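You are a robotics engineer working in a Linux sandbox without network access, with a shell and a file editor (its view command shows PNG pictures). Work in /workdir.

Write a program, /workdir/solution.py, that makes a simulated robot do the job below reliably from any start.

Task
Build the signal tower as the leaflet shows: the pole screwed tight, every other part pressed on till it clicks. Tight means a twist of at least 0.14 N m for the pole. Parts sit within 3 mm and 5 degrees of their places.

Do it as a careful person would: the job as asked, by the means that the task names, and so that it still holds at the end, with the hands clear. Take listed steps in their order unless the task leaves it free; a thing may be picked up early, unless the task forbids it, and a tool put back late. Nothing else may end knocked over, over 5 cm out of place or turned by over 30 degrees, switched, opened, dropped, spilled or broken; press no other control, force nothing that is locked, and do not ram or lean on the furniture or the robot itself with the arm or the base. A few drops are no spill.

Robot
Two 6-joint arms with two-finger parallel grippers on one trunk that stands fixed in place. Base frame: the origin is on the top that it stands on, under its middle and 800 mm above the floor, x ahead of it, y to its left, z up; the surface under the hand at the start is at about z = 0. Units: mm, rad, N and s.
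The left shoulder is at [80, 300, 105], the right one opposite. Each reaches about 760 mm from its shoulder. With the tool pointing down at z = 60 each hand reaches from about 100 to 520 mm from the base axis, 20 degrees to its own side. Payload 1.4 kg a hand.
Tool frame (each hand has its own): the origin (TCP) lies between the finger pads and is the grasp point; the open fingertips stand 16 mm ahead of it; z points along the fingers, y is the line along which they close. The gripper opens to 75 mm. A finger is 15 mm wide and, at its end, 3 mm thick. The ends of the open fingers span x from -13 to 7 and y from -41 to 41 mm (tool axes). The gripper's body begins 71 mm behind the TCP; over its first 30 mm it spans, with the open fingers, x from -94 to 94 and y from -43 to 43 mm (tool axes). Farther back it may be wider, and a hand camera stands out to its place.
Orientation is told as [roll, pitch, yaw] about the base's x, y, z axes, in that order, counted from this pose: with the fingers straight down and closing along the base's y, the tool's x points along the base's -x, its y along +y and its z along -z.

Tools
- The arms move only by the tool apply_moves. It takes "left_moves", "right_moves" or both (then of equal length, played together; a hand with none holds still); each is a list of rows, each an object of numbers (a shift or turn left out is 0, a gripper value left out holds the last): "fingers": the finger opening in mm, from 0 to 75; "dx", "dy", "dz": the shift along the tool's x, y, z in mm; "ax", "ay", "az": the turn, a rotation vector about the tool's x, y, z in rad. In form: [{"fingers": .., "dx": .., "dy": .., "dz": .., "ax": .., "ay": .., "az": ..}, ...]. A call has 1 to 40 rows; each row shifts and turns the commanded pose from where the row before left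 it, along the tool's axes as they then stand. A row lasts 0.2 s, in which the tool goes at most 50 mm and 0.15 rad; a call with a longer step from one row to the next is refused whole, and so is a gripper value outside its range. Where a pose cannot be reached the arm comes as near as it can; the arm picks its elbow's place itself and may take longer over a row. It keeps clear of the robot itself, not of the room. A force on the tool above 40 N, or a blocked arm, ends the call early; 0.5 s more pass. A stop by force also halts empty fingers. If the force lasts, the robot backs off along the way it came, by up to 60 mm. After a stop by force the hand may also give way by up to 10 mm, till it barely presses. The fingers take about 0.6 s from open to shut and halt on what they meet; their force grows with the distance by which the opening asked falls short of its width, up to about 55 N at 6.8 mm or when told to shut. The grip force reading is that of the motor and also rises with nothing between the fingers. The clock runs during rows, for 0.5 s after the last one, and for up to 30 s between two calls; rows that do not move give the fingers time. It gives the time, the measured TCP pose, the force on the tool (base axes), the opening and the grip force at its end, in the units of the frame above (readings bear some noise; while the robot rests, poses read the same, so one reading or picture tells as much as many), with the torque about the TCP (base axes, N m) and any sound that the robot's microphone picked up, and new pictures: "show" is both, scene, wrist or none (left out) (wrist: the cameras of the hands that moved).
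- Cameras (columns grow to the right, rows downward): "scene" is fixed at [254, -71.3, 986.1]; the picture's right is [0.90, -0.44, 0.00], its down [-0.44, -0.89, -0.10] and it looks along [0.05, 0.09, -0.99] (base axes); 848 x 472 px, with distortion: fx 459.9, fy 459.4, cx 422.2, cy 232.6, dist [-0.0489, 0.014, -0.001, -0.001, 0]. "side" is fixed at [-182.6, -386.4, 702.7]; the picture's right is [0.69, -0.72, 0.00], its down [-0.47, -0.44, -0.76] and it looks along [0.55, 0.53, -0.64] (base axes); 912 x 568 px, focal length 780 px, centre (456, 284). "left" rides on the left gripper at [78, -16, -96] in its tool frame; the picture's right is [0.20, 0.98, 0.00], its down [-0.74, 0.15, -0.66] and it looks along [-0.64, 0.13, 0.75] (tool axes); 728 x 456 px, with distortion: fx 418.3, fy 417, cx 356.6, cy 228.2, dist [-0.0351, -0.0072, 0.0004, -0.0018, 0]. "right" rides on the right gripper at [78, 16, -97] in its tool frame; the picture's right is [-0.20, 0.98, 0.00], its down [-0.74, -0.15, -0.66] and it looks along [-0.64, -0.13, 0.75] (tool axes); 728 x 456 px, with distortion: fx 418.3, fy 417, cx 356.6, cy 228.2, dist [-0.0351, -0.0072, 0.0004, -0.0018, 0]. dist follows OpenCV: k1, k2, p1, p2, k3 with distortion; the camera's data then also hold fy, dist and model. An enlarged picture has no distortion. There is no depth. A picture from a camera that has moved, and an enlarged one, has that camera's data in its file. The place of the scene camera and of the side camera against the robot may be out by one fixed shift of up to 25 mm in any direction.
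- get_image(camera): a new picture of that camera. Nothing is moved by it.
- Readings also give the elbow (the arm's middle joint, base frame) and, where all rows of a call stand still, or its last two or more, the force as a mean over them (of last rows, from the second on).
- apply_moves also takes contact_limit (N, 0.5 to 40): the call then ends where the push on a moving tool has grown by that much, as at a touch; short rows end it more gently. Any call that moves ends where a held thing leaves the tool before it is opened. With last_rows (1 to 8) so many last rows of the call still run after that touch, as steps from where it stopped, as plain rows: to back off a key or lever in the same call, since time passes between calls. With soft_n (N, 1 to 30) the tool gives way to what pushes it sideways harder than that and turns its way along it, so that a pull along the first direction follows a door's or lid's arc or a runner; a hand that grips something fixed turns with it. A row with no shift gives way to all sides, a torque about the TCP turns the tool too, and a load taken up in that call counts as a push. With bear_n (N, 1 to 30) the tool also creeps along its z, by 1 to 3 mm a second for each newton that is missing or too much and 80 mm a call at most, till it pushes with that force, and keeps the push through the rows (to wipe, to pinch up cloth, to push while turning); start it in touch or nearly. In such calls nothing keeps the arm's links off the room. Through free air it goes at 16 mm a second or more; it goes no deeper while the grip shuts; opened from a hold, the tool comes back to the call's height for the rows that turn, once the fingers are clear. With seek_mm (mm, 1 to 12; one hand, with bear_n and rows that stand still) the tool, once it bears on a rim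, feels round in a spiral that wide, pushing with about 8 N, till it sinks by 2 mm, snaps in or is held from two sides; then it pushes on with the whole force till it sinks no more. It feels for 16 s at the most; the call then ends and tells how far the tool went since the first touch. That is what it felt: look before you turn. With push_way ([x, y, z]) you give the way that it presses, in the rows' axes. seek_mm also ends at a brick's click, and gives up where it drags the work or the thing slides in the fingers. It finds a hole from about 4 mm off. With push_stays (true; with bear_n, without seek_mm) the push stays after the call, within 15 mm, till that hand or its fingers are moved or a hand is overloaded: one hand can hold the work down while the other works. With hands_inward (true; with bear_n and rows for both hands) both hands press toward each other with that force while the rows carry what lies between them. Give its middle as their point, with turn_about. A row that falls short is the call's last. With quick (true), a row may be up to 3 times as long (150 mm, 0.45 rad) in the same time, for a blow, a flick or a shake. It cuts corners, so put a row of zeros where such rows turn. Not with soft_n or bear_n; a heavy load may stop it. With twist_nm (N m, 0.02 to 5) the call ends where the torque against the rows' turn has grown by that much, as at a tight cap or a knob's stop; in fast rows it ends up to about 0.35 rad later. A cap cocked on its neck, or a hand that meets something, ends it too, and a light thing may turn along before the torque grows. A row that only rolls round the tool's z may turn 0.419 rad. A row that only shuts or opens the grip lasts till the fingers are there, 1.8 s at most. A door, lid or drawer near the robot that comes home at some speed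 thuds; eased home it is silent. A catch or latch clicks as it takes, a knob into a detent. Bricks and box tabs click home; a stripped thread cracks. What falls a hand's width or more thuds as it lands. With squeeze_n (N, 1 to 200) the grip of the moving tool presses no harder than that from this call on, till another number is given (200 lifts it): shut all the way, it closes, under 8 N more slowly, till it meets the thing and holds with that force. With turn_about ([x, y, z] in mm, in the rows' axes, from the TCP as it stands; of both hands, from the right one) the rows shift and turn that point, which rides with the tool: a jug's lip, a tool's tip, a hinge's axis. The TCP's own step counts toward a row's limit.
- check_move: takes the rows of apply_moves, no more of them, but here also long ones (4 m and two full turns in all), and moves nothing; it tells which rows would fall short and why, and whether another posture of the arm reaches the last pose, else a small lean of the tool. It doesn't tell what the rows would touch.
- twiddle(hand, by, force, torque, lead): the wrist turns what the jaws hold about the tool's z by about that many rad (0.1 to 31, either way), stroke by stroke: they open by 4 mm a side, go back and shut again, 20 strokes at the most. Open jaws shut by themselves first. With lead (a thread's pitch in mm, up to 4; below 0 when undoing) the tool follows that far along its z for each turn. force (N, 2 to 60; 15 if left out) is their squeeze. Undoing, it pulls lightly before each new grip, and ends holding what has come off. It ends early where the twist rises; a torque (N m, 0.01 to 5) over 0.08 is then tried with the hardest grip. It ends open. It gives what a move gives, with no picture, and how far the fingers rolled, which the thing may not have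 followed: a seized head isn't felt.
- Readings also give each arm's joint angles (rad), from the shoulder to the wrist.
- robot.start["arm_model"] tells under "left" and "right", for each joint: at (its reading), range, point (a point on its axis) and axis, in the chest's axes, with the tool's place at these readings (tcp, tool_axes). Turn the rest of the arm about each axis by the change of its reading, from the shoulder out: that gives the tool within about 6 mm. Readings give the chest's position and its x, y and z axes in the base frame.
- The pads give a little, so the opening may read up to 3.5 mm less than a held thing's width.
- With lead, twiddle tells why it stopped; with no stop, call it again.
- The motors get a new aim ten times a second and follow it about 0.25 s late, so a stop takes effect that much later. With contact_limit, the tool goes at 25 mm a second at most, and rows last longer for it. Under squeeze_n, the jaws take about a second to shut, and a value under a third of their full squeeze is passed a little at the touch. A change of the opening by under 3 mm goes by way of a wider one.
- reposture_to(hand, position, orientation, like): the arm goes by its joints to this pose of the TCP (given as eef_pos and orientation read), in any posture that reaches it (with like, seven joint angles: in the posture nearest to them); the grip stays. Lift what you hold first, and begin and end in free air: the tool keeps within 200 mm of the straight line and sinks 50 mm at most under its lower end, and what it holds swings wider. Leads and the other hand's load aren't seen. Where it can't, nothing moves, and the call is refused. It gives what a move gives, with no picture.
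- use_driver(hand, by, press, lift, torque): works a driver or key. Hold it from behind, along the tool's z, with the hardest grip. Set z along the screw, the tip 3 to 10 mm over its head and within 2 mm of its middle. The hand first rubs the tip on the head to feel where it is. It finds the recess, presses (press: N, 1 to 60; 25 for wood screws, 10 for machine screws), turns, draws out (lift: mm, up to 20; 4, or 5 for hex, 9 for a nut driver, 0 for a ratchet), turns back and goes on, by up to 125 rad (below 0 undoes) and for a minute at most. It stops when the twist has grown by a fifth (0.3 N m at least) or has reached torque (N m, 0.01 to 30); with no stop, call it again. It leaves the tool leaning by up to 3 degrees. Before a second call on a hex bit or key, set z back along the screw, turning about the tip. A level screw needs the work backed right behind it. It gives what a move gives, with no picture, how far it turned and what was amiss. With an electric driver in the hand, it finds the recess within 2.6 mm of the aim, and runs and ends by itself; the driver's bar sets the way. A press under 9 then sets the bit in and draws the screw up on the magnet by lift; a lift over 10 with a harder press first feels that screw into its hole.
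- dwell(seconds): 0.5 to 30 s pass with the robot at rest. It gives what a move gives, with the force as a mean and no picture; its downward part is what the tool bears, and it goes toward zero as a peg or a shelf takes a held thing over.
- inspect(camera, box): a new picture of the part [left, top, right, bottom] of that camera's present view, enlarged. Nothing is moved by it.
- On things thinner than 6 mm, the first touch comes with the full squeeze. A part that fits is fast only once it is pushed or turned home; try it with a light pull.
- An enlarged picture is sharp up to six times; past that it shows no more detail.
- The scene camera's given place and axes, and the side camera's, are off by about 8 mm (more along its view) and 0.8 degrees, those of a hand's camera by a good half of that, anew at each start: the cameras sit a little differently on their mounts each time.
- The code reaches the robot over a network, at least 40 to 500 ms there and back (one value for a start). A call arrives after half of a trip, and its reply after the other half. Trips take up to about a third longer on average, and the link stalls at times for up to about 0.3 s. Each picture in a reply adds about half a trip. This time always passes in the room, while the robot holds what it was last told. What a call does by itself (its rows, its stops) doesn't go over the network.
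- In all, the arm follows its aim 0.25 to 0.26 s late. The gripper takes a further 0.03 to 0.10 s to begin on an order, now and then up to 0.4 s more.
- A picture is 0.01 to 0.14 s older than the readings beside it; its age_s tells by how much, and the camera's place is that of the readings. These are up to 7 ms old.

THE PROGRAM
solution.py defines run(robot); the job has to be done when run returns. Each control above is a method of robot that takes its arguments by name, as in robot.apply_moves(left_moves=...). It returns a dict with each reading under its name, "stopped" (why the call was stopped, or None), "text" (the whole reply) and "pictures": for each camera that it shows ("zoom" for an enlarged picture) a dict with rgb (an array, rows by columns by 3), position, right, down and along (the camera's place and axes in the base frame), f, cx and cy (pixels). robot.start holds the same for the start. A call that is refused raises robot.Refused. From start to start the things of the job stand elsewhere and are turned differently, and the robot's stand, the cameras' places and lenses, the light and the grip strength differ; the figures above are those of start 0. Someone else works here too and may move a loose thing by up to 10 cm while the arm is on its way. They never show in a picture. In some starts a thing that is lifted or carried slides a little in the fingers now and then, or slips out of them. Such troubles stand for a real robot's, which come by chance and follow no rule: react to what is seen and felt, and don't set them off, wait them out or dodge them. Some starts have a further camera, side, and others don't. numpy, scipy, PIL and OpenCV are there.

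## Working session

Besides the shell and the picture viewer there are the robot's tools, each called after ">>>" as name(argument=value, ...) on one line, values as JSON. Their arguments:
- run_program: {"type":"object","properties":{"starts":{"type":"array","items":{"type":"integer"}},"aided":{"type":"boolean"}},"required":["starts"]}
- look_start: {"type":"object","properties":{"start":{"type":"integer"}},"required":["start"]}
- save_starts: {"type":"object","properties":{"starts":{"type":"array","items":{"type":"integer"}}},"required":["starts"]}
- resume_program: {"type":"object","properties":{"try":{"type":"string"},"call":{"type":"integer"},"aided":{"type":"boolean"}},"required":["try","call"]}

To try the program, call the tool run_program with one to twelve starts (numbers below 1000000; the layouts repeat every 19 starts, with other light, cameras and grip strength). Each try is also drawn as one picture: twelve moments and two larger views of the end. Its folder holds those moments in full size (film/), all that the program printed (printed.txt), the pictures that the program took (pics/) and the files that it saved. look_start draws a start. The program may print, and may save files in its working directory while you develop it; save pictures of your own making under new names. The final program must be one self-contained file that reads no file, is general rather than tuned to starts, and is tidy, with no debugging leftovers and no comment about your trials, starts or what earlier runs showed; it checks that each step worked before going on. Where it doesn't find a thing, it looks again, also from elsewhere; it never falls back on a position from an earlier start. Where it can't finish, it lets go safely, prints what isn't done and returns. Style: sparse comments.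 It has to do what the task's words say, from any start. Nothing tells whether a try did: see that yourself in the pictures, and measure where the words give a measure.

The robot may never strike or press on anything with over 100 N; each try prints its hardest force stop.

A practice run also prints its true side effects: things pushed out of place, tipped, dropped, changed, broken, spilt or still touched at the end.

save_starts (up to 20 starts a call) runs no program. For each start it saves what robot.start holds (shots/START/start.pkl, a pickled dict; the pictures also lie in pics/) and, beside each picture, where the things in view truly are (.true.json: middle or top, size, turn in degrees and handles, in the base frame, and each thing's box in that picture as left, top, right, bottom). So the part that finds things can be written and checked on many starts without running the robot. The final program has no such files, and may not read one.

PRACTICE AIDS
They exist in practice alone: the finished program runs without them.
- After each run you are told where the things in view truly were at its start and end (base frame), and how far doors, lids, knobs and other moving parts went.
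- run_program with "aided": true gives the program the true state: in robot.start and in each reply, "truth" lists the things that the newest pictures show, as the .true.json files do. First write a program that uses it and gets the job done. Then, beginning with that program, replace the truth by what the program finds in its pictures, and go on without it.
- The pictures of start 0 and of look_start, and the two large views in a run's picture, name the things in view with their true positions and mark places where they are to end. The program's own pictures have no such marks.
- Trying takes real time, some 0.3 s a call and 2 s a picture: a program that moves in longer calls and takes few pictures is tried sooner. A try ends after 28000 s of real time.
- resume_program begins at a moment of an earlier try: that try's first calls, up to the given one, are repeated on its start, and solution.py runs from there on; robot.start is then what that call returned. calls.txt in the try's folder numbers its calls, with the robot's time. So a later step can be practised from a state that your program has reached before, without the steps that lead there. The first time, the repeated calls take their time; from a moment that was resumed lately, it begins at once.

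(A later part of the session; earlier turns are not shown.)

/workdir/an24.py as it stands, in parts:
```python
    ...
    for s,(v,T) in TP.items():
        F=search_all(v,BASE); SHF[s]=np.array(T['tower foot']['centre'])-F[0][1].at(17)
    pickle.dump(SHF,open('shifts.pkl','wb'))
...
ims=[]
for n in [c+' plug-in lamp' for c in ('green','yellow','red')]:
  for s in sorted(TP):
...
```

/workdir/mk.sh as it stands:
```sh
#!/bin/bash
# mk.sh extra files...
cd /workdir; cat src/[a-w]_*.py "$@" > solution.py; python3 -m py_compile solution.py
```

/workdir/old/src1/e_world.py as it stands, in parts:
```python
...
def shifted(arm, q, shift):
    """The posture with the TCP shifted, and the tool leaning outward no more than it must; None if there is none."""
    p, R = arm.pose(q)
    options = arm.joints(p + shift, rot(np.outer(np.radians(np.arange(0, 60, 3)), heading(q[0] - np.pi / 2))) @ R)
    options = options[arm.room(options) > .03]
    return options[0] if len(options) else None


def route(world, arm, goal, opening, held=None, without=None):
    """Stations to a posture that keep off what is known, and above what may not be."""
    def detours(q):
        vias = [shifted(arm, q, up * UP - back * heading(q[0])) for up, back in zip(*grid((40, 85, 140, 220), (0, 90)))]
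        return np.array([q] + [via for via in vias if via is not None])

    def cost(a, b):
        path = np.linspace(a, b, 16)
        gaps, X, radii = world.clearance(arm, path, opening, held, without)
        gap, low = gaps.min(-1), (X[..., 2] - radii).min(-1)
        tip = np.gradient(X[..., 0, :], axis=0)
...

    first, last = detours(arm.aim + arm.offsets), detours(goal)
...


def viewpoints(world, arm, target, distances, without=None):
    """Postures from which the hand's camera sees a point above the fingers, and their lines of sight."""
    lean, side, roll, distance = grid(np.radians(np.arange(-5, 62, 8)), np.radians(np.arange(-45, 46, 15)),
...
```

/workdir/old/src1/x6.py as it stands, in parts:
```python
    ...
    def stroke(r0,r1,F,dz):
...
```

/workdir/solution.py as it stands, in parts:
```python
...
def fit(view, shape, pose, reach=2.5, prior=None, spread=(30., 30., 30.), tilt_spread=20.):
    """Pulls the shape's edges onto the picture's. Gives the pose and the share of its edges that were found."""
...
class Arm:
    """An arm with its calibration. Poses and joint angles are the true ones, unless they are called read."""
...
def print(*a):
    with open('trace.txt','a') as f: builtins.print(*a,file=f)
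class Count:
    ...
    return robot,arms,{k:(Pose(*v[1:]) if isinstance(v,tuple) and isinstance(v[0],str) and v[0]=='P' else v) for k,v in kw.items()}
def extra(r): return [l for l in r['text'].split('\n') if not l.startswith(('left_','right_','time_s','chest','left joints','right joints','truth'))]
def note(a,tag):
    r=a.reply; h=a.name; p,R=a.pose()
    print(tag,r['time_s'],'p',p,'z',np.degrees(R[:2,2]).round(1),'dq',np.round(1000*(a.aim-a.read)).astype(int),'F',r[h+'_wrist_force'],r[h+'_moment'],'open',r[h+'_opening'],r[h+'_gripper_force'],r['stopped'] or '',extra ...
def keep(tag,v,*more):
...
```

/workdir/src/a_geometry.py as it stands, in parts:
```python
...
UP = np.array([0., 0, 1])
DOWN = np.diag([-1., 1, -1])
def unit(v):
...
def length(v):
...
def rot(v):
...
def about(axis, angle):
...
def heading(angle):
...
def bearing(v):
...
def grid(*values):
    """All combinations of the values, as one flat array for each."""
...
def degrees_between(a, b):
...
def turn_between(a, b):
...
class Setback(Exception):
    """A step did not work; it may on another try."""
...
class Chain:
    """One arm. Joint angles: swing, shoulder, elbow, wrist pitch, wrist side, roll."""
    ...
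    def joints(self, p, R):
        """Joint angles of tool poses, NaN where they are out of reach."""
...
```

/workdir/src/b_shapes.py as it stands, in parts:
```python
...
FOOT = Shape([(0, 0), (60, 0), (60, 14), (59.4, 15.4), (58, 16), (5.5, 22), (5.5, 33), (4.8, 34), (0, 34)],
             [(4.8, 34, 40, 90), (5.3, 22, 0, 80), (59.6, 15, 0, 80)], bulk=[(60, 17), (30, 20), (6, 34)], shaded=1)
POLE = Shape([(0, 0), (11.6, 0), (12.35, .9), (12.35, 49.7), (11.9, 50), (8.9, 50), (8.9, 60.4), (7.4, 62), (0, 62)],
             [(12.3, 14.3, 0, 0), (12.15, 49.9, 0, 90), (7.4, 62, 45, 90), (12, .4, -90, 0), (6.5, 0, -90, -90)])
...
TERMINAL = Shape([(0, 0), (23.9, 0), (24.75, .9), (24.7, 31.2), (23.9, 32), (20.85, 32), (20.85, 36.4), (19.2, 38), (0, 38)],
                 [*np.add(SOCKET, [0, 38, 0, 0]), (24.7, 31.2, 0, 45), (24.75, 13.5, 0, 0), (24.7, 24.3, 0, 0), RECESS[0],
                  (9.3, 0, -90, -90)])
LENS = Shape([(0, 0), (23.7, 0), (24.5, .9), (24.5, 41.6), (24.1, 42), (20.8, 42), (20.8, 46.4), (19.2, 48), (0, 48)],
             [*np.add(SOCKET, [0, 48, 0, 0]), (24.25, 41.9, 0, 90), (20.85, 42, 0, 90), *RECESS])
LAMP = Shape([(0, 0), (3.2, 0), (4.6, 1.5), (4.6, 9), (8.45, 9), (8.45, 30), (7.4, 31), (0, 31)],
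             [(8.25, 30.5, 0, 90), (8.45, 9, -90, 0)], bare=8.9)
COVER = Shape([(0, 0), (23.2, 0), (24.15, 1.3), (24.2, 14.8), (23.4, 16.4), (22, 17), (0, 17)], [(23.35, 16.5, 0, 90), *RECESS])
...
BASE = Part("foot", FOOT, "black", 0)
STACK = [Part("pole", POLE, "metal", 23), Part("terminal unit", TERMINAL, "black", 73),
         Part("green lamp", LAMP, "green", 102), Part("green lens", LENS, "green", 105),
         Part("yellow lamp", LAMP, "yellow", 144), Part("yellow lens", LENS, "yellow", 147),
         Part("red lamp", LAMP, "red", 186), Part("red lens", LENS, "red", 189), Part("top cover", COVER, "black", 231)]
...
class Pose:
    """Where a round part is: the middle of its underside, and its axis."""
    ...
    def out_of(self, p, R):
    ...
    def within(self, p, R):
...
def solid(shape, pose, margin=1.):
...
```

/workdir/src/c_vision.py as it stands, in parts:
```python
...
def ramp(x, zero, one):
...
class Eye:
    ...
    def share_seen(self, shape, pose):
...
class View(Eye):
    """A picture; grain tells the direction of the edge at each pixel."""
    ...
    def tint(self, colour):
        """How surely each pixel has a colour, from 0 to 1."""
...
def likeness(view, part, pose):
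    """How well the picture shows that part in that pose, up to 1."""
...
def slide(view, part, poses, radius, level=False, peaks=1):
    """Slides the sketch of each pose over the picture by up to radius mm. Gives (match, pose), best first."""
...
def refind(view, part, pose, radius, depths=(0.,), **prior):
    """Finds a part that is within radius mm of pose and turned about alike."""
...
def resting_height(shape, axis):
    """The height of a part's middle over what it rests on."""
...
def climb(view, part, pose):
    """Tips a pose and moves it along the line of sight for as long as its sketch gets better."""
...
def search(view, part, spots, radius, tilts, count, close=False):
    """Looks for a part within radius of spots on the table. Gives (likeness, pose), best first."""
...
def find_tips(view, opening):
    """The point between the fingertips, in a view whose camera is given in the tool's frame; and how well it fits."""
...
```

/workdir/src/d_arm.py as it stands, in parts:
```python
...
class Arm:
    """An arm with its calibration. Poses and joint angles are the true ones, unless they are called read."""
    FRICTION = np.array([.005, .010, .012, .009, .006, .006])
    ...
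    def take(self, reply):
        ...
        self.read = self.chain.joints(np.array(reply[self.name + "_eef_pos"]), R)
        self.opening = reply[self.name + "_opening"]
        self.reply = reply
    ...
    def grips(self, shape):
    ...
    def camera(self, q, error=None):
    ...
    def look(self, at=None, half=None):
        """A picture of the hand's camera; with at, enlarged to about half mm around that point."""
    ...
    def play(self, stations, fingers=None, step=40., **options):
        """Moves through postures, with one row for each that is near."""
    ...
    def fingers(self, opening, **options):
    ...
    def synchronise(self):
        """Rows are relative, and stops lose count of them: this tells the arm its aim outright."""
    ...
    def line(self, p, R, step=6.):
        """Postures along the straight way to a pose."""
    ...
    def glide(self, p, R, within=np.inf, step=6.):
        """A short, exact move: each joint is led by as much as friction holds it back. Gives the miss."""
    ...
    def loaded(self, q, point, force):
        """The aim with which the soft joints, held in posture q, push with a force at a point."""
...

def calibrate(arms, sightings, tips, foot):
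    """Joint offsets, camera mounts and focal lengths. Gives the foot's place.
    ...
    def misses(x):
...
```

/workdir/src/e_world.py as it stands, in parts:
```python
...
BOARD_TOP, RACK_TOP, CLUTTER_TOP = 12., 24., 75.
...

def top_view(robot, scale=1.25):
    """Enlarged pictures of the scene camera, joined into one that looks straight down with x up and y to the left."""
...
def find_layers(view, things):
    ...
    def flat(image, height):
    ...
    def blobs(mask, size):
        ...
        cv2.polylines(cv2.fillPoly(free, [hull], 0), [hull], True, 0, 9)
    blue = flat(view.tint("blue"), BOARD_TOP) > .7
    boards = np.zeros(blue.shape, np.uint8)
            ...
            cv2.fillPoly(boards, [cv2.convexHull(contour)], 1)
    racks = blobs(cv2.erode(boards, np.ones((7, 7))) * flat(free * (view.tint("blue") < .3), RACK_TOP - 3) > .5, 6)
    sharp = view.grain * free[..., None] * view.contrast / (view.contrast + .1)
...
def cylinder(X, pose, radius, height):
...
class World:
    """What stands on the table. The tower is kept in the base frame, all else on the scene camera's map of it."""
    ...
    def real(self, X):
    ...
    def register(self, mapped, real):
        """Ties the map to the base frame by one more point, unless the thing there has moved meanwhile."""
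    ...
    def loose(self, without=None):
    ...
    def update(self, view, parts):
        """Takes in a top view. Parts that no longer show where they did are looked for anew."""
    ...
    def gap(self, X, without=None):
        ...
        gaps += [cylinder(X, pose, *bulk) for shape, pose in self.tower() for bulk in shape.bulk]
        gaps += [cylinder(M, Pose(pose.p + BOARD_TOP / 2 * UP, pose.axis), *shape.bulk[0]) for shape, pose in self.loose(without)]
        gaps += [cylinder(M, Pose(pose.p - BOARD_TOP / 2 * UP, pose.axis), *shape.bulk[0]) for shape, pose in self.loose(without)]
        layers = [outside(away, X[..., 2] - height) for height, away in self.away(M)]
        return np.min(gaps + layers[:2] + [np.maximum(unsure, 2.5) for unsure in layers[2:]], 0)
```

View /workdir/v/a.png

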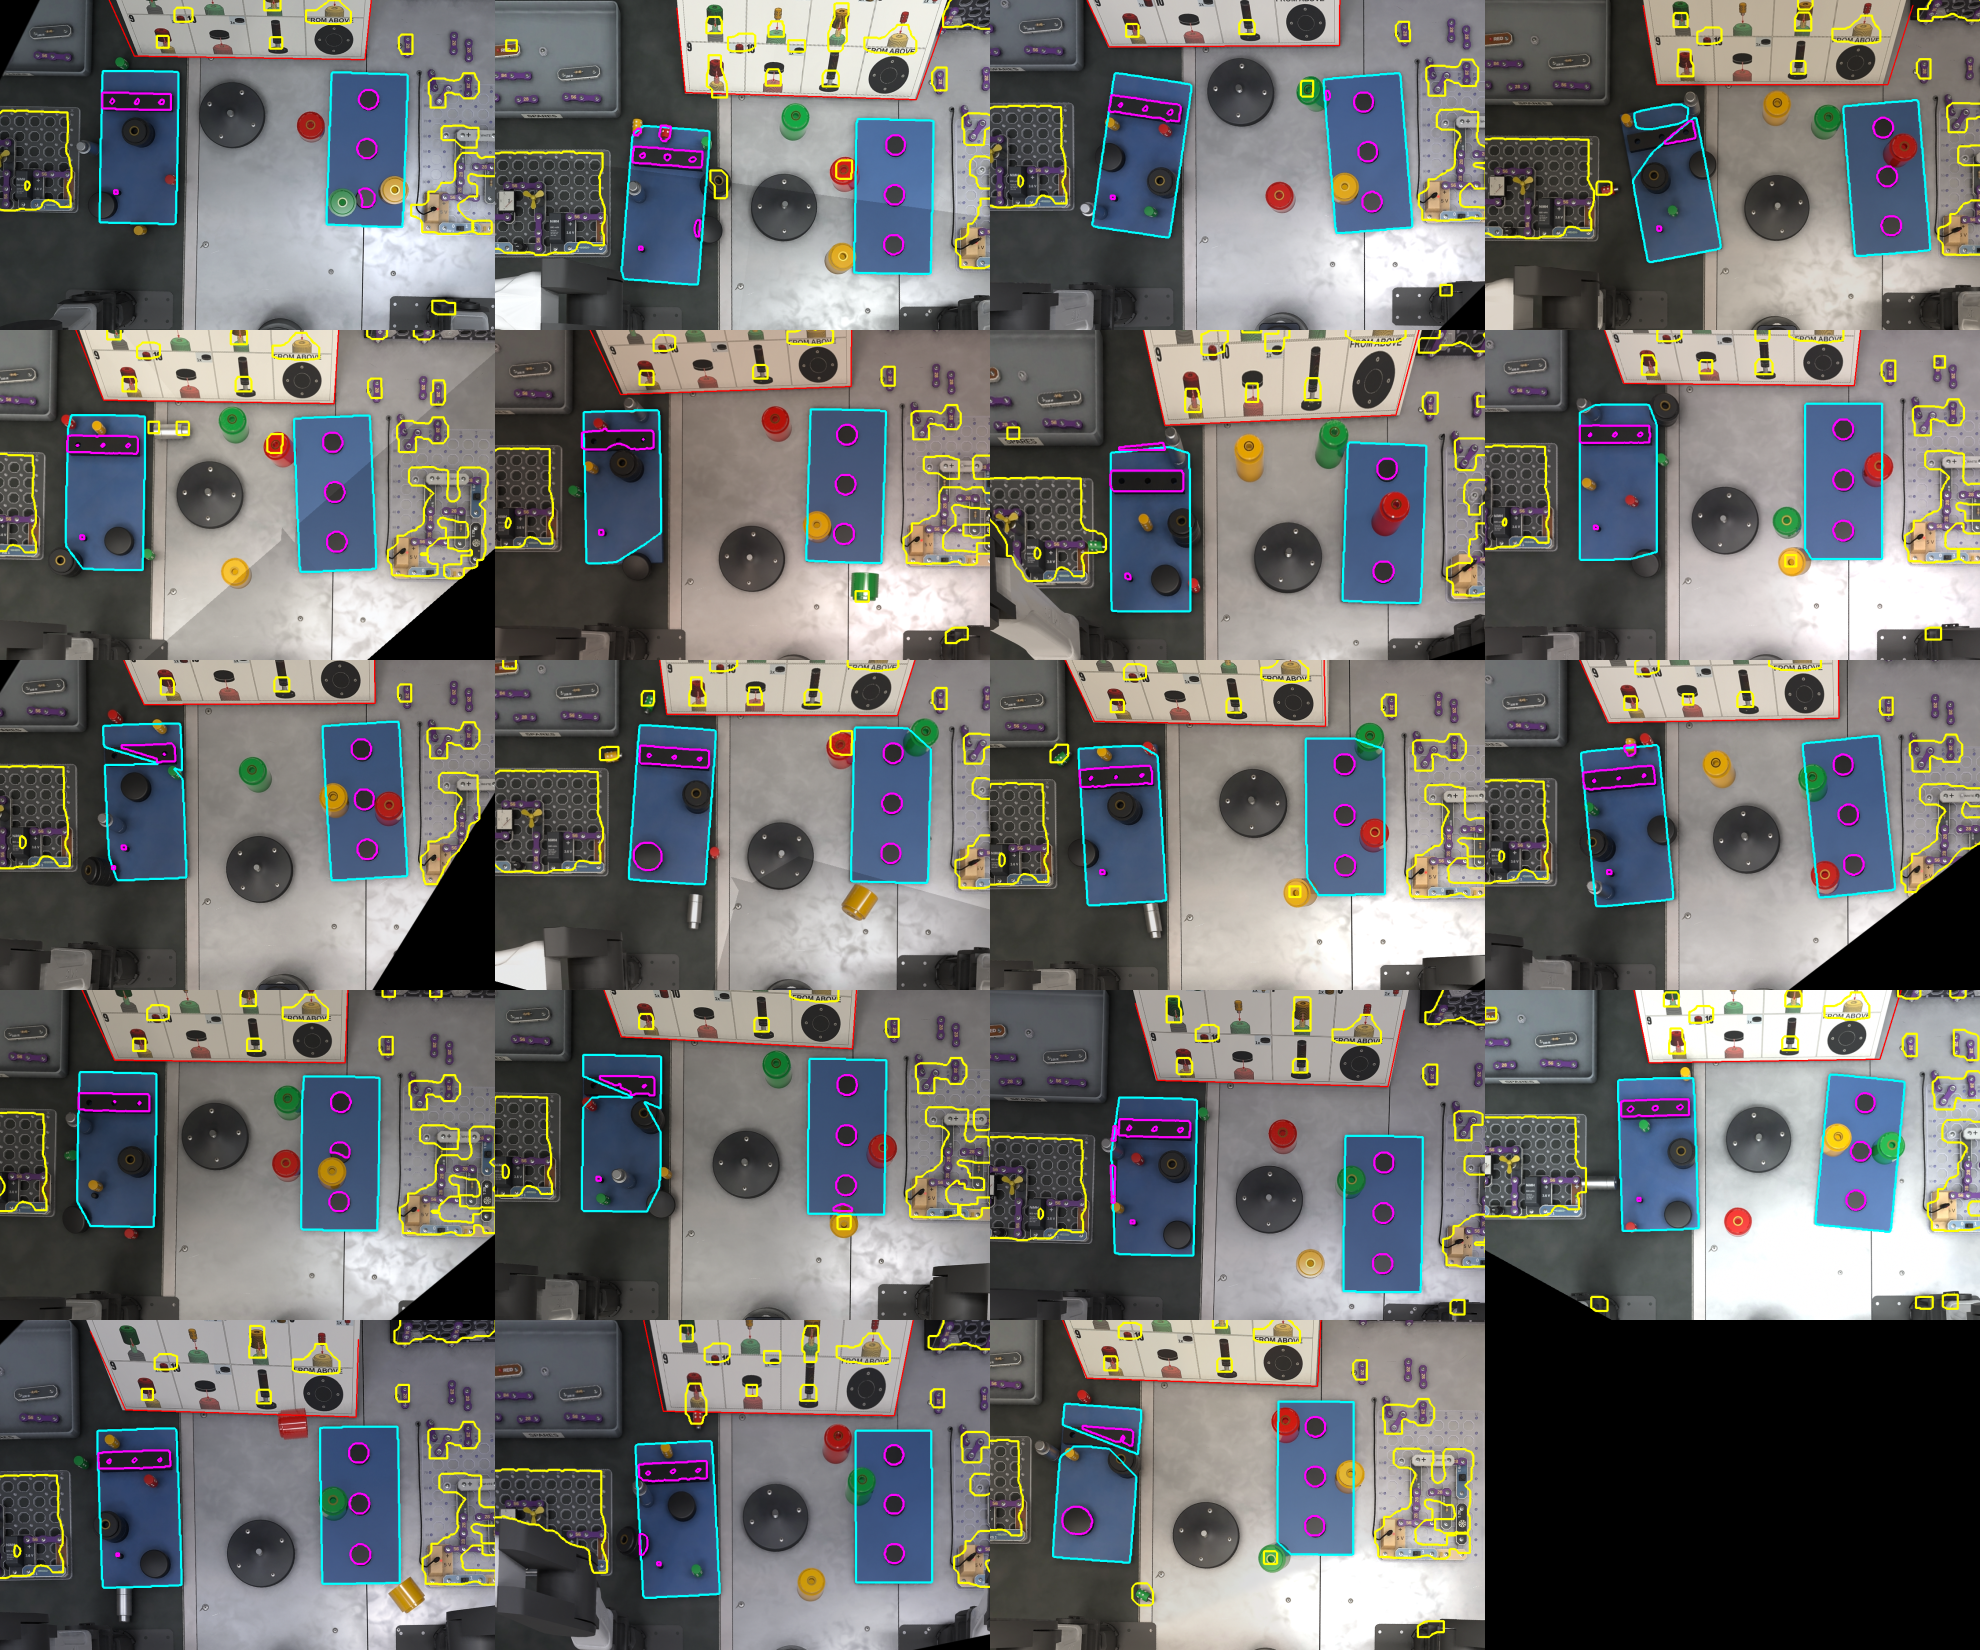

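```bash
cd /workdir && python3 - <<'EOF'
s=open('src/e_world.py').read()
a=s.index('    blue = flat(view.tint("blue")'); b=s.index('    racks = blobs')
s=s[:a]+'''    blue = cv2.morphologyEx(blobs(flat(view.tint("blue"), BOARD_TOP) > .7, 15), cv2.MORPH_CLOSE, np.ones((45, 45)))
    boards = np.zeros_like(blue)
    for contour in cv2.findContours(blue, cv2.RETR_EXTERNAL, cv2.CHAIN_APPROX_SIMPLE)[0]:
        if cv2.contourArea(contour) > 6000:
            cv2.fillPoly(boards, [np.int32(cv2.boxPoints(cv2.minAreaRect(contour)))], 1)
'''+s[b:]
s=s.replace('''        gaps += [cylinder(M, Pose(pose.p + BOARD_TOP / 2 * UP, pose.axis), *shape.bulk[0]) for shape, pose in self.loose(without)]
        gaps += [cylinder(M, Pose(pose.p - BOARD_TOP / 2 * UP, pose.axis), *shape.bulk[0]) for shape, pose in self.loose(without)]
''','''        gaps += [cylinder(M - BOARD_TOP / 2 * UP, pose, *shape.bulk[0]) for shape, pose in self.loose(without)]
''')
open('src/e_world.py','w').write(s)
EOF
cat > src/f_plan.py <<'EOF'


# ---------------------------------------------------------------- paths and grasps

# Balls that fill a finger (x, z, radius) and the rest of the left hand (x, y, z, radius), in the tool's frame.
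FINGER_BALLS = np.array([(5, 14.5, 1.5), (0, 14.5, 1.5), (-5, 14.5, 1.5), (4, 7, 3), (-3, 7, 3), (-10, 7, 3),
                         (3, -2, 4.5), (-6, -2, 4.5), (-15, -2, 4.5), (2, -14, 7), (-12, -14, 7), (-25, -14, 7),
                         (0, -28, 10), (-18, -28, 10), (-36, -28, 10), (-2, -44, 14), (-28, -44, 14), (-54, -44, 14),
                         (-8, -60, 14), (-45, -60, 14), (-80, -60, 14)])
HAND_BALLS = np.array([(-44, 15, -98, 32), (-44, -15, -98, 32), (-5, 0, -98, 30), (-70, 0, -92, 26), (-44, 0, -135, 35),
                       (35, -5, -120, 14), (60, -10, -118, 14), (88, -16, -107, 22)])
# Where a part's axis may cross the pads (x, z, cost), and at which of its heights.
PAD_POINTS = np.array([(0, 5, 0), (0, 10, .8), (-2, 11.5, 1.5), (2, 11.5, 1.5)])
GRIP_HEIGHTS = {POLE: (28, 38), TERMINAL: (17, 22), LAMP: (21, 24), LENS: (23, 29), COVER: (9, 11)}
BACK_OFF, HOPELESS = 55., 60.


def clearance(world, arm, q, opening, without=None):
    """For postures q: the gaps of the hand's, the load's and the links' balls to obstacles, and to the table."""
    shoulder, elbow, wrist, cross, p, R = arm.chain.links(q)
    x, z, r = FINGER_BALLS.T
    balls = [np.c_[x, side * (opening / 2 + r), z, r] for side in (1, -1)] + [HAND_BALLS * [1, arm.side, 1, 1]]
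    if arm.held and arm.held[0] is not without:
        shape, hold = arm.held[0].shape, arm.held[1]
        balls += [[(*hold.at(h), shape.radius * 1.15) for h in shape.height * np.array([.3, .7])]]
    balls = np.vstack(balls)
    X = p[..., None, :] + balls[:, :3] @ np.swapaxes(R, -1, -2)
    upper = unit(elbow - shoulder)[..., None, :]
    along = np.clip(((X - shoulder[..., None, :]) * upper).sum(-1, keepdims=True), 0, Chain.UPPER)
    own = length(X - shoulder[..., None, :] - along * upper) - 42
    links = [cross, wrist, *(elbow + k * (wrist - elbow) for k in (0, .25, .5, .75)), (shoulder + elbow) / 2]
    X = np.concatenate([X, np.stack(links, -2)], -2)
    radii = np.r_[balls[:, 3], [45] * len(links)]
    gaps = world.gap(X, without)
    gaps[..., :len(balls)] = np.minimum(gaps[..., :len(balls)], own)
    return gaps - radii, X[..., 2] - radii


def shifted(arm, q, shift):
    """The posture with the TCP shifted, and the tool leaning outward no more than it must; None if there is none."""
    p, R = arm.pose(q)
    options = arm.joints(p + shift, rot(np.outer(np.radians(np.arange(0, 60, 3)), heading(q[0] - np.pi / 2))) @ R)
    options = options[arm.room(options) > .03]
    return options[0] if len(options) else None


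def route(world, arm, goal):
    """Stations to a posture that keep off what is known, and above what may not be."""
    def detours(q):
        vias = [shifted(arm, q, up * UP - back * heading(q[0])) for up, back in zip(*grid((0, 40, 85, 140, 220), (0, 100)))]
        return np.array([q] + [via for via in vias[1:] if via is not None])

    def cost(a, b):
        path = np.linspace(a, b, 18)
        gap, low = (d.min(-1) for d in clearance(world, arm, path, max(arm.opening, arm.grip)))
        tip = np.gradient(arm.pose(path)[0], axis=0)
        way = length(tip) + 6 * length(b - a)
        return (way * (1 + (np.maximum(35 - gap, 0) / 5) ** 2 + 500 * (np.minimum(gap, low) < 2))
                + length(tip[..., :2]) * np.maximum(CLUTTER_TOP - low, 0) / 3).sum(0)

    first, last = detours(arm.q), detours(goal)
    total = cost(first[:1], first)[:, None] + cost(first[:, None], last[None]) + cost(last, last[:1])
    i, j = np.unravel_index(total.argmin(), total.shape)
    return ([first[i]] if i else []) + ([last[j]] if j else []) + [goal]


def viewpoints(world, arm, target, distances, without=None):
    """Postures from which the hand's camera sees a point above the fingers, and their lines of sight."""
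    lean, side, roll, distance = grid(np.radians(np.arange(-5, 62, 8)), np.radians(np.arange(-45, 46, 15)),
                                      np.radians(np.arange(-90, 91, 22.5)), distances)
    R = about(2, bearing(target - arm.chain.base)) @ about(1, -lean) @ about(0, side) @ about(2, roll) @ DOWN
    sight = R @ arm.mount[1] @ unit(np.array([0, -.26, 1]))
    q = arm.joints(target - distance[:, None] * sight - R @ arm.mount[0], R)
    fine = arm.room(q) > .1
    q, sight, distance = q[fine], sight[fine], distance[fine]
    gaps, heights = clearance(world, arm, q, 75.)
    ray = target - sight[:, None] * np.linspace(60, distance, 8).T[..., None]
    fine = (gaps.min(-1) > 25) & (heights.min(-1) > CLUTTER_TOP - 10) & (world.gap(ray, without).min(-1) > 12)
    return q[fine], sight[fine]


def wide(part):
    """The opening with which the fingers come down around a part."""
    return 2 * part.shape.radius + 15


def holds_of(part):
    """The ways to hold a part, as poses in the tool's frame, and what speaks against each."""
    slant, point, height = grid(np.radians(np.arange(-130, 131, 10)), range(len(PAD_POINTS)), GRIP_HEIGHTS[part.shape])
    axis = np.c_[np.sin(slant), 0 * slant, -np.cos(slant)]
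    x, z, cost = PAD_POINTS[point].T
    return Pose(np.c_[x, 0 * x, z] - height[:, None] * axis, axis), cost + (height - height.min()) / 20


def tool_poses(pose, holds, turns):
    """Tool poses, by hold and by turn about the part's axis, that put the held part in a pose."""
    level = unit(np.cross(pose.axis, UP + [1e-3, 0, 0]))
    outer = np.array([np.cross(level, pose.axis), level, pose.axis]).T @ about(2, turns)
    across = unit(np.cross([0, 1, 0], holds.axis))
    inner = np.stack([across, np.cross(holds.axis, across), holds.axis], -2).reshape(-1, 1, 3, 3)
    R = outer @ inner
    return pose.p - (R @ holds.p.reshape(-1, 1, 3, 1))[..., 0], R


def grasp_costs(world, arm, part, p, R, rise):
    """How awkward and how tight each tool pose is, with room to back off and to lift by rise. Also gives the postures."""
    q = np.array([arm.joints(p + shift, R) for shift in (0, -BACK_OFF / 2 * R[..., 2], -BACK_OFF * R[..., 2], rise * UP)])
    room = arm.room(q).min(0)
    fine, cost = room > .04, np.full(room.shape, np.inf)
    gaps = np.minimum(*clearance(world, arm, q[:2, fine], wide(part), part))
    finger = np.interp(FINGER_BALLS[:, 1], [-40, 7], [14, 4])
    wanted = np.r_[finger, finger, [20] * (gaps.shape[-1] - 2 * len(finger))]
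    cost[fine] = (3 * (np.maximum(1 - gaps / wanted, 0) ** 2).sum(-1).max(0) + 25 * (gaps.min((0, -1)) < -1)
                  + 3 * ramp(room[fine], .2, .04) ** 2 + .15 * (q[0, fine, 4:] ** 2).sum(-1))
    return cost, q[0]


def best_grasps(world, arm, part, pose, holds, step=15., rise=30.):
    """For each hold of a part in a pose: the least cost, and the posture that has it."""
    cost, q = grasp_costs(world, arm, part, *tool_poses(pose, holds, np.radians(np.arange(0, 360, step))), rise)
    return cost.min(1), q[np.arange(len(q)), cost.argmin(1)]


def rise_over_tower(world, part):
    """How far over its seat a part is when it clears the tower's top."""
    return max(pose.p[2] + shape.height for shape, pose in world.tower()) - part.seat


def mounting_costs(world, arm, part, holds, step=15.):
    cost, q = best_grasps(world, arm, part, world.seat(part), holds, step, rise_over_tower(world, part) + 25)
    slant = np.degrees(np.arctan2(holds.axis[..., 0], -holds.axis[..., 2]))
    return cost + ((slant + 20) / 45) ** 2, q


def stagings(world, part, upright_only=False):
    """Poses in which a part could be put down on a free bit of the table."""
    spots = np.transpose(grid(np.arange(200, 421, 20.), np.arange(-160, 261, 20.), [0.]))
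    room = np.min([world.gap(spots + z * UP, part) for z in (2, 40)], 0)
    tower = length(spots - world.foot)
    merit = np.minimum(room, 70) + np.minimum(tower, 200) / 8 - length(spots - [300, 50, 0]) / 20
    poses = []
    for _ in range(2):
        spot = spots[merit.argmax()]
        merit[length(spots - spot) < 120] -= 100
        poses += [Pose(spot, UP)] + [Pose(spot + part.shape.radius * UP - part.shape.height / 2 * axis, axis)
                                     for axis in heading(np.radians(np.arange(0, 360, 30))) if part.shape is not COVER]
    return poses


def plan_grasp(world, arms, part, pose, failed):
    """The best way to take a part to the tower: (arm, hold, posture, None), or with a pose to put it down in first."""
    holds, own = holds_of(part)
    picks = [best_grasps(world, arm, part, pose, holds) for arm in arms]
    picking = np.array([cost + own + sum(10 * ramp(length(q - other), .6, .2) for other in failed) for cost, q in picks])
    picking[np.isnan(picking)] = np.inf
    mounting = np.array([mounting_costs(world, arm, part, holds)[0] for arm in arms])
    plans = [(picking + mounting, None)]
    if plans[0][0].min() > 16:
        for staging in stagings(world, part):
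            there = np.array([best_grasps(world, arm, part, staging, holds, 30. if staging.tilt < 45 else 180.)[0] for arm in arms])
            toll = 8 + 8 * (part.shape is LAMP and staging.tilt < 45)
            plans.append((picking + there + toll + min((there + own + mounting).min(), 40), staging))
    cost, staging = min(plans, key=lambda plan: plan[0].min())
    if cost.min() > 2 * HOPELESS:
        raise Setback("no hand can get at it")
    a, h = np.unravel_index(cost.argmin(), cost.shape)
    return arms[a], Pose(holds.p[h], holds.axis[h]), picks[a][1][h], staging


def plan_strokes(world, arms, pole):
    """The arm, and its tool poses from the start to the end of the longest clockwise stroke around the pole."""
    slant = np.radians(np.arange(-40, 41, 10))
    axis = np.c_[np.sin(slant), 0 * slant, -np.cos(slant)]
    p, R = tool_poses(pole, Pose([0, 0, 5] - 34 * axis, axis), -np.radians(np.arange(0, 720, 7.5)))
    strokes = []
    for arm in arms:
        cost, q = grasp_costs(world, arm, STACK[0], p, R, 0.)
        steady = (np.maximum(cost[:, 1:], cost[:, :-1]) < 5) & (abs(np.diff(q, axis=1)).max(-1) < .3)
        for h, row in enumerate(steady):
            for run, in ndimage.find_objects(ndimage.label(row)[0]):
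                span = slice(run.start, min(run.stop, run.start + 28) + 1)
                strokes.append((span.stop - span.start - 12 * abs(slant[h]), arm, p[h, span], R[h, span]))
    if not strokes:
        raise Setback("no hand has room to turn the pole")
    return max(strokes, key=lambda stroke: stroke[0])[1:]
EOF
cat > src/g_build.py <<'EOF'


# ---------------------------------------------------------------- the job

PARKED = np.array([1.55, -.25, 1.75, .9, 0, 0])
POLE_UNSCREWED, TIGHT = 5.3, .2


class Builder:
    def __init__(self, robot):
        self.robot = robot
        self.arms = [Arm(robot, "left"), Arm(robot, "right")]
        self.world = World(self.arms)
        self.failed_grasps, self.on_tower = [], False

    def go(self, arm, q, fingers=None):
        """To a posture through free air, with the other arm out of the way."""
        for other in self.arms:
            if other is not arm:
                self.park(other)
        arm.play(route(self.world, arm, q), fingers)

    def park(self, arm):
        goal = PARKED * [arm.side, 1, 1, 1, 1, 1] + arm.offsets
        if abs(arm.q - goal).max() > .1:
            arm.play(route(self.world, arm, goal))
            arm.synchronise()

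    def survey(self):
        for arm in sorted(self.arms, key=lambda arm: -arm.pose()[0][2]):
            self.park(arm)
        in_hand = [arm.held[0] for arm in self.arms if arm.held]
        self.world.update(top_view(self.robot), [part for part in STACK if part not in self.world.built + in_hand])
        if BASE not in self.world.leads:
            raise Setback("the foot is not in sight")

    # ------------------------------------------------------------ calibration

    def calibrate(self):
        """Both hands look at the foot from many sides; that shows how their true poses differ from the read ones."""
        world, sightings, tips = self.world, [], {}
        self.survey()
        before = world.leads[BASE][1].p
        for arm in self.arms:
            seen, tips[arm.name] = self.tour(arm)
            sightings += seen
        self.survey()
        if length(world.leads[BASE][1].p - before) > 4:
            raise Setback("the foot was moved")
        world.foot = calibrate(self.arms, sightings, tips, world.foot)
        world.register(before, world.foot)

    def tour(self, arm, count=7):
        postures, sights = viewpoints(self.world, arm, self.world.foot + 10 * UP, (230, 290, 370))
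        postures = postures[sights[:, 2] < -.45]
        if len(postures) < count:
            raise Setback("the foot can't be looked at")
        spread = postures * [3, 2, 2, 1.5, 1.3, .7]
        chosen = [length(spread - spread.mean(0)).argmin()]
        while len(chosen) < count:
            chosen.append(length(spread[:, None] - spread[chosen]).min(1).argmax())
        sightings, tips, foot = [], [], Pose(self.world.foot, UP)
        while chosen:
            nearest = chosen.pop(abs(postures[chosen] - arm.q).max(1).argmin())
            self.go(arm, postures[nearest], 75)
            view = arm.look()
            pose, share = refind(view, BASE, foot, 85, (-20, -10, 0, 10, 20), reach=4)
            in_hand = View(dict(rgb=view.rgb, f=view.f[0], fy=view.f[1], cx=view.c[0], cy=view.c[1]), *arm.mount)
            tips.append(find_tips(in_hand, 75.))
            if share > .5:
                view = arm.look(pose.at(10), 72)
                pose, share = fit(view, FOOT, pose)
            if share > .6:
                sightings.append((arm, arm.read, pose.within(view.t, view.R)))
        if len(sightings) < count - 2:
            raise Setback("the foot is not where it was")
        tip = np.median([tip for tip, _ in sorted(tips, key=lambda found: -found[1])[:3]], 0)
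        return sightings, [(tip - arm.mount[0]) @ arm.mount[1]] * 3

    # ------------------------------------------------------------ finding and taking a part

    def inspect(self, part, guess):
        """Looks at a part closely, from up to three sides. Gives its pose, or None if it isn't there."""
        shape, views, poses = part.shape, [], []
        for _ in range(3):
            middle, options = guess.at(shape.height / 2), []
            for arm in self.arms:
                q, sight = viewpoints(self.world, arm, middle, (190, 230, 290), part)
                cost = (2 * abs(sight[:, 2] + .78) + 4 * ramp(abs(sight @ guess.axis), .3 if guess.tilt > 60 else .78, 1)
                        + length(arm.pose(q)[0] - middle) / 100 + .3 * length(q[:, 4:]) + .5 * length(q - arm.q)
                        + sum(5 * ramp(sight @ unit(middle - view.t), .75, 1) for view in views))
                options += [(c, arm, posture) for c, posture in zip(cost, q)]
            if not options:
                return None
            _, arm, q = min(options, key=lambda option: option[0])
            self.go(arm, q, 75)
            view = arm.look(middle, shape.radius + 40)
            view.blockers += [solid(*below) for below in self.world.tower()[1:]]
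            views.append(view)
            spot = middle - resting_height(shape, guess.axis) * UP
            found = search(view, part, [spot], 32, (0, 20, 45, 70, 90, 180), 5, close=True)
            poses += [pose for _, pose in found[:4] if abs((pose.at(shape.height / 2) - middle)[2]) < 30]
            if not poses:
                return None
            scores = np.array([[likeness(v, part, fit(v, shape, pose, 2., spread=(2, 2, 2), tilt_spread=.5)[0]) for v in views]
                               for pose in poses]).mean(1) + [.03 * pose.axis[2] for pose in poses]
            best, guess = scores.max(), poses[scores.argmax()]
            rival = max([score for score, pose in zip(scores, poses) if degrees_between(pose.axis, guess.axis) > 12], default=0)
            if best < .4:
                return None
            if best > .6 and best - rival > .07 and abs(unit(middle - view.t) @ guess.axis) < .9:
                break
        return guess if best > .5 else None

    def locate(self, part):
        world, half = self.world, part.shape.height / 2
        if self.on_tower:
            self.on_tower = False
            pose = self.inspect(part, Pose(world.seat(part).at(4), UP))
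            if pose:
                return pose
        if part in world.leads:
            lead = world.leads[part][1]
            pose = self.inspect(part, Pose(world.real(lead.p), lead.axis))
            if pose:
                world.register(lead.at(half), pose.at(half))
                return pose
            del world.leads[part]
        world.misses.append((part, lead.at(half) if part in world.leads else np.zeros(3)))
        raise Setback("it is not where it seemed to be")

    def pick(self, arm, part, pose, hold, q):
        shape, (p, R) = part.shape, arm.pose(q)
        self.go(arm, arm.joints(p - BACK_OFF * R[:, 2], R), wide(part))
        view = arm.look(pose.at(shape.height / 2), shape.height / 2 + shape.radius + 5)
        found, _ = refind(view, part, pose, 10, prior=pose, spread=(5, 5, 2), tilt_spread=2.)
        if likeness(view, part, found) < .3:
            raise Setback("it is no longer there")
        R = turn_between(pose.axis, found.axis) @ R
        p = found.p - R @ hold.p
        self.failed_grasps.append(q)
        arm.glide(p - 25 * R[:, 2], R, 1.5, step=12.)
        if arm.glide(p, R, 1.) > 3:
            raise Setback("the fingers met something")
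        arm.fingers(0, squeeze_n=200)
        arm.fingers(0)
        if not arm.grips(shape):
            raise Setback("the grasp missed")
        arm.held = part, found.within(*arm.pose())
        self.world.leads.pop(part, None)
        arm.glide(p + 30 * UP, R)
        self.check_hold(arm)
        self.failed_grasps.pop()

    def check_hold(self, arm):
        """Measures how the part sits in the fingers now."""
        (part, hold), (p, R) = arm.held, arm.pose()
        shape, expected = part.shape, hold.out_of(p, R)
        if not arm.grips(shape):
            raise Setback("it slipped out")
        view = arm.look(expected.at(shape.height / 2), shape.height / 2 + shape.radius + 5)
        starts = [expected, climb(view, part, slide(view, part, [expected], 14)[0][1])]
        poses = [fit(view, shape, start, prior=expected, spread=(4, 4, 4), tilt_spread=8.)[0] for start in starts]
        hold = max(poses, key=lambda pose: likeness(view, part, pose) + .03 * (pose is poses[0])).within(p, R)
        axis = unit(hold.axis * [1, 0, 1])
        arm.held = part, Pose(hold.at(shape.height / 2) - shape.height / 2 * axis, axis)

    def let_go(self, arm, opening):
        arm.fingers(opening)
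        arm.held = None
        self.back_off(arm)

    def back_off(self, arm):
        p, R = arm.pose()
        for shift in ([40 * UP] if arm.held else []) + [-BACK_OFF * R[:, 2], -BACK_OFF / 2 * R[:, 2]]:
            if arm.room(arm.line(p + shift, R)).min() > -.01:
                return arm.glide(p + shift, R, step=12.)

    def put_down(self, arm, poses):
        part, hold = arm.held
        cost, q, pose = min(((*best_grasps(self.world, arm, part, pose, hold), pose) for pose in poses), key=lambda o: o[0][0])
        if cost[0] > HOPELESS:
            raise Setback("there is no place to put it down")
        p, R = arm.pose(q[0])
        self.go(arm, arm.joints(p + 30 * UP, R))
        arm.glide(p - .5 * UP, R, 1.5, step=4.)
        self.let_go(arm, wide(part))
        return pose

    def fetch(self, part):
        """Takes a part so that it can go on the tower, if need be by putting it down the right way round first."""
        pose = self.locate(part)
        for _ in range(4):
            arm, hold, q, staging = plan_grasp(self.world, self.arms, part, pose, self.failed_grasps)
            self.pick(arm, part, pose, hold, q)
            if staging is None:
                return arm
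            pose = self.inspect(part, self.put_down(arm, [staging]))
            if pose is None:
                raise Setback("it rolled away")
        raise Setback("it can't be turned the right way round")

    # ------------------------------------------------------------ putting a part on

    def sight_tower(self, arm, p, R):
        """From near a tool pose: measures where the tower stands, by its topmost wide part."""
        world = self.world
        anchor = [part for part in world.built if part.shape.radius > 20][-1]
        seat, above = world.seat(anchor), world.tower()[world.built.index(anchor) + 1:]

        def blockers(q):
            held = [(arm.held[0].shape, arm.held[1].out_of(*arm.pose(q)))] if arm.held else []
            return [solid(*thing, 2.) for thing in above + held]

        def merit(shift):
            q = arm.joints(p + shift, R)
            if arm.room(q) < .02 or np.min(clearance(world, arm, q, arm.grip if not arm.held else arm.opening)) < 3:
                return -9 - length(shift)
            eye = arm.eye(q)
            eye.blockers += blockers(q)
            return min(eye.share_seen(anchor.shape, seat), .7) - length(shift) / 250

        level = unit(np.cross(R[:, 1], UP))
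        shift = max((a * level + b * R[:, 1] + c * UP for a, b, c in zip(*grid((0, -30, 30, -60, 60), (0, -40, 40), (0, 20)))), key=merit)
        self.go(arm, arm.joints(p + shift, R))
        if arm.held:
            self.check_hold(arm)
        view = arm.look(seat.at(anchor.shape.height / 2), anchor.shape.radius + 25)
        view.blockers += blockers(arm.q)
        pose, share = refind(view, anchor, seat, 20, prior=seat, spread=(15, 15, 1.5), tilt_spread=.5)
        if share < .45:
            raise Setback("the tower is not where it was")
        world.foot = pose.at(anchor.shape.height / 2) * [1, 1, 0]
        return view

    def mount(self, arm):
        """Sets the held part on the tower and presses until it clicks; the pole is only set on its stud."""
        world, (part, hold) = self.world, arm.held
        cost, q = mounting_costs(world, arm, part, hold, 5.)
        if cost[0] > HOPELESS / 2:
            self.put_down(arm, stagings(world, part))
            raise Setback("it sits badly in the fingers")
        (p, R), rise = arm.pose(q[0]), rise_over_tower(world, part)
        self.sight_tower(arm, p + (rise + 18) * UP, R)
        hold, seat, clicks = arm.held[1], world.seat(part), arm.clicks
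        R = turn_between(R @ hold.axis, UP) @ R
        p = seat.at(POLE_UNSCREWED * (part.shape is POLE)) - R @ hold.p
        self.on_tower = True
        arm.glide(p + (rise + 12) * UP, R, step=12.)
        arm.glide(p + (rise + 3 - POLE_UNSCREWED * (part.shape is POLE)) * UP, R, .7)
        arm.glide(p, R, step=3.)

        def press(force, aside=0.):
            arm.play([arm.loaded(arm.joints(p + aside, R), seat.p, -force * UP)], step=12.)
            return (arm.pose()[0] - p)[2]

        def clicked():
            return arm.clicks > clicks

        if not clicked() and press(3) > 3:
            for aside in [radius * way for radius in (3, 6) for way in heading(np.arange(0, 6, 1.05))]:
                if press(3, aside) < 3 or clicked():
                    break
            else:
                raise Setback("it doesn't go in")
        if part.shape is not POLE:
            if not any(clicked() or press(force) < -3 for force in (6, 9, 12, 16, 20, 25, 25)) or not clicked():
                raise Setback("it doesn't click")
        world.built.append(part)
        self.on_tower = False
        arm.play([arm.q])
        self.let_go(arm, wide(part))

    def screw(self):
        """Turns the pole stroke by stroke. The squeeze is such that the fingers slip before the thread could strip."""
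        world, pole = self.world, STACK[0]
        arm, p, R = plan_strokes(world, self.arms, Pose(world.seat(pole).at(POLE_UNSCREWED / 2), UP))
        middle, before = len(p) // 2, world.foot
        arm.grip = wide(pole)
        self.sight_tower(arm, p[middle] - BACK_OFF * R[middle, :, 2], R[middle])
        p = p + world.foot - before
        arm.glide(p[middle] - BACK_OFF * R[middle, :, 2], R[middle], step=12.)
        arm.glide(p[middle], R[middle], 1.)
        way = arm.joints(p, R)
        pressing = [arm.loaded(q, world.seat(pole).p, -4 * UP) for q in way]
        at, free, tight = middle, np.inf, 0
        for _ in range(int(7 * 48 / len(way))):
            arm.play(way[at::-1])
            arm.glide(p[0], R[0], 1.)
            arm.fingers(0, squeeze_n=40)
            arm.fingers(0)
            if not arm.grips(POLE):
                raise Setback("the fingers missed the pole")
            arm.play(pressing + pressing[-1:] * 2)
            twist, at = arm.reply[arm.name + "_moment"][2], len(way) - 1
            free = min(free, twist)
            tight = tight + 1 if twist - free > .17 else 0
            arm.play([arm.q])
            arm.fingers(wide(pole))
            if tight == 2:
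                break
        arm.play(way[:middle - 1:-1])
        self.back_off(arm)
        if tight < 2:
            raise Setback("the pole doesn't get tight")

    # ------------------------------------------------------------ the whole job

    def recover(self):
        """After a setback: opens hands that hold nothing, and brings the arms into free air."""
        for arm in self.arms:
            if abs(arm.q[0]) < 1.4:
                if arm.held and not arm.grips(arm.held[0].shape):
                    arm.held = None
                if not arm.held:
                    arm.fingers(min(75, max(arm.grip, arm.opening + 15)))
                self.back_off(arm)

    def add(self, part):
        if part not in self.world.built:
            self.survey()
            self.mount(next((arm for arm in self.arms if arm.held), None) or self.fetch(part))

    def persist(self, name, step, tries):
        for _ in range(tries):
            try:
                step()
                return True
            except Setback as setback:
                print(f"{name}: {setback}")
                self.recover()
        return False

    def build(self):
        if not self.persist("calibration", self.calibrate, 4):
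            return
        for part in STACK:
            self.failed_grasps = []
            if not self.persist(part.name, lambda: self.add(part), 8):
                return
            if part.shape is POLE and not self.persist("screwing", self.screw, 3):
                return
        for arm in self.arms:
            self.park(arm)
        print("The tower is built.")


def run(robot):
    Builder(robot).build()
EOF
cat > src/xdev.py <<'EOF'


# ======== development hooks
import builtins, pickle, time, traceback, sys
np.set_printoptions(precision=1, suppress=True, linewidth=200)
_T = {}; _LOG = []; _B = []; _N = [0]
def trace(*a):
    with open('trace.txt', 'a') as f: builtins.print(*a, file=f)
def print(*a):
    builtins.print(*a); trace('!!!!', *a)
class _Count:
    def __init__(s, robot): s.r = robot; s.start = robot.start; s.Refused = robot.Refused
    def __getattr__(s, k):
        def f(**kw):
            _N[0] += 1; r = getattr(s.r, k)(**kw)
            for t in r.get('truth') or []: _T[t['name']] = t
            return r
        return f
def _caller(n=2):
    f = sys._getframe(n); out = []
    while f and len(out) < 2:
        if f.f_code.co_name not in ('glide', 'fingers', 'go', 'wrapped', '<genexpr>', '<lambda>', '<listcomp>'): out.append(f.f_code.co_name)
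        f = f.f_back
    return '<'.join(out)
def _wrap(owner, name, after):
    old = owner[name] if isinstance(owner, dict) else getattr(owner, name)
    def wrapped(*a, **k):
        out = None; t = time.process_time()
        try:
            out = old(*a, **k); return out
        finally:
            try: after(out, time.process_time() - t, *a, **k)
            except Exception: trace(traceback.format_exc())
    owner.__setitem__(name, wrapped) if isinstance(owner, dict) else setattr(owner, name, wrapped)
def _played(out, t, a, *r, **k):
    r = a.reply; h = a.name; p, R = a.pose()
    more = [l for l in r['text'].split('\n') if l and not l.startswith(('left_', 'right_', 'time_s', 'chest', 'left joints', 'right joints', 'truth', 'head'))]
    trace(f"  #{_N[0]} {r['time_s']:.0f}s {h[0]} {_caller(3)}", p, 'lag', np.round(1000 * (a.aim - a.read)).astype(int), 'F', r[h + '_wrist_force'], 'Mz', r[h + '_moment'][2], 'op', r[h + '_opening'], r[h + '_gripper_force'], r['stopped'] or '', more or '')
_wrap(Arm, 'play', _played)
_V = []
def _keep(v, tag):
    v.n = len(_V); _V.append(0); v.marks = []
    pickle.dump((tag, dict(rgb=cv2.imencode('.png', v.rgb)[1], f=v.f[0], fy=v.f[1], cx=v.c[0], cy=v.c[1]), v.t, v.R, v.extra), open('views.pkl', 'ab'))
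def _looked(v, t, a, *r, **k):
    v.extra = dict(arm=a.name, q=a.q, read=a.read, pose=a.pose(), opening=a.opening, held=a.held and (a.held[0].name, a.held[1].p, a.held[1].axis), call=_N[0]); _keep(v, _caller(3))
_wrap(Arm, 'look', _looked)
def _topped(v, t, *a, **k): v.extra = dict(call=_N[0], truth=dict(_T)); _keep(v, 'top')
_wrap(globals(), 'top_view', _topped)
def _truth(part):
    t = _T.get({'foot': 'tower foot'}.get(part.name, part.name.replace(' lamp', ' plug-in lamp')))
    return t and (np.array(t['centre']), t['tilt'])
def _mark(v, shape, pose):
    if hasattr(v, 'n'): pickle.dump((v.n, [k for k, s in globals().items() if s is shape and k.isupper()][0], pose.p, pose.axis), open('marks.pkl', 'ab'))
def _refound(out, t, v, part, pose, *a, **k):
    _mark(v, part.shape, out[0]); trace(f'    view {v.n} refind {part.name}', out[0].p - pose.p, f'turned {degrees_between(out[0].axis, pose.axis):.1f} share {out[1]:.2f} like {likeness(v, part, out[0]):.2f}')
_wrap(globals(), 'refind', _refound)
def _searched(out, t, v, part, *a, **k):
    if out and k.get('close'): _mark(v, part.shape, out[0][1]); trace(f'    view {v.n} search {part.name} {t:.1f}s', [(round(float(s), 2), round(float(p.tilt))) for s, p in out[:5]])
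_wrap(globals(), 'search', _searched)
def _updated(out, t, w, v, parts):
    trace(f'  survey view {v.n} {t:.0f}s foot', w.foot, 'leaflet', w.leaflet[0], 'gain', np.round(w.gain, 3))
    for part, (s, pose) in w.leads.items(): _mark(v, part.shape, pose)
    trace('    ', ' | '.join(f'{part.name} {s:.2f} {w.real(pose.at(part.shape.height / 2))[:2].round().astype(int)} {pose.tilt:.0f}' for part, (s, pose) in w.leads.items()))
_wrap(World, 'update', _updated)
def _inspected(out, t, b, part, guess):
    trace('  inspect', part.name, out and (out.at(part.shape.height / 2), round(out.tilt), out.at(part.shape.height / 2) - guess.at(part.shape.height / 2)), 'truth', _truth(part))
_wrap(Builder, 'inspect', _inspected)
def _slant(h): return round(float(np.degrees(np.arctan2(h.axis[0], -h.axis[2]))), 1)
def _planned(out, t, w, arms, part, pose, failed):
    if out:
        arm, hold, q, st = out; trace(f'  plan {part.name} {t:.1f}s', arm.name, 'slant', _slant(hold), hold.p, 'q', np.degrees(q).round(), 'pick', best_grasps(w, arm, part, pose, hold)[0], 'mount', mounting_costs(w, arm, part, hold)[0], st and ('staging', st.p, st.axis))
_wrap(globals(), 'plan_grasp', _planned)
_oldhold = Builder.check_hold
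def check_hold(b, arm):
    part, h0 = arm.held; _oldhold(b, arm); h1 = arm.held[1]
    trace(f'    view {len(_V) - 1} hold', h1.at(part.shape.height / 2) - h0.at(part.shape.height / 2), 'slant', _slant(h0), '->', _slant(h1), 'y', h1.p[1].round(1))
    P = h1.out_of(*arm.pose()); pickle.dump((len(_V) - 1, [k for k, s in globals().items() if s is part.shape and k.isupper()][0], P.p, P.axis), open('marks.pkl', 'ab'))
Builder.check_hold = check_hold
def _calibrated(f, t, arms, sight, tips, foot):
    res = [Pose(seen.p * [1, 1, a.zoom], seen.axis).out_of(*a.camera(read + a.offsets)) for a, read, seen in sight]
    trace(f'  calibrated {t:.1f}s foot', f, 'truth', _truth(BASE), 'n', len(sight), 'rms', np.sqrt(np.mean([(r.p - f) ** 2 for r in res], 0)), np.degrees(np.sqrt(np.mean([r.axis[:2] ** 2 for r in res]))).round(2))
    for a in arms: trace('    ', a.name, np.degrees(a.offsets), a.mount_error[:3], np.degrees(a.mount_error[3:]), round(a.zoom, 3))
_wrap(globals(), 'calibrate', _calibrated)
def _stroked(out, t, *a):
    if out: trace('  strokes', out[0].name, 7.5 * (len(out[1]) - 1), 'deg, lean', degrees_between(-out[2][0][:, 2], UP).round())
_wrap(globals(), 'plan_strokes', _stroked)
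_run = run
def run(robot):
    t = time.time()
    try: _run(_Count(robot))
    except Exception: trace(traceback.format_exc()); raise
    finally: trace('END calls', _N[0], 'cpu', round(time.process_time()), 'real', round(time.time() - t))
EOF
./mk.sh src/xdev.py
```

```text
(no output)
```

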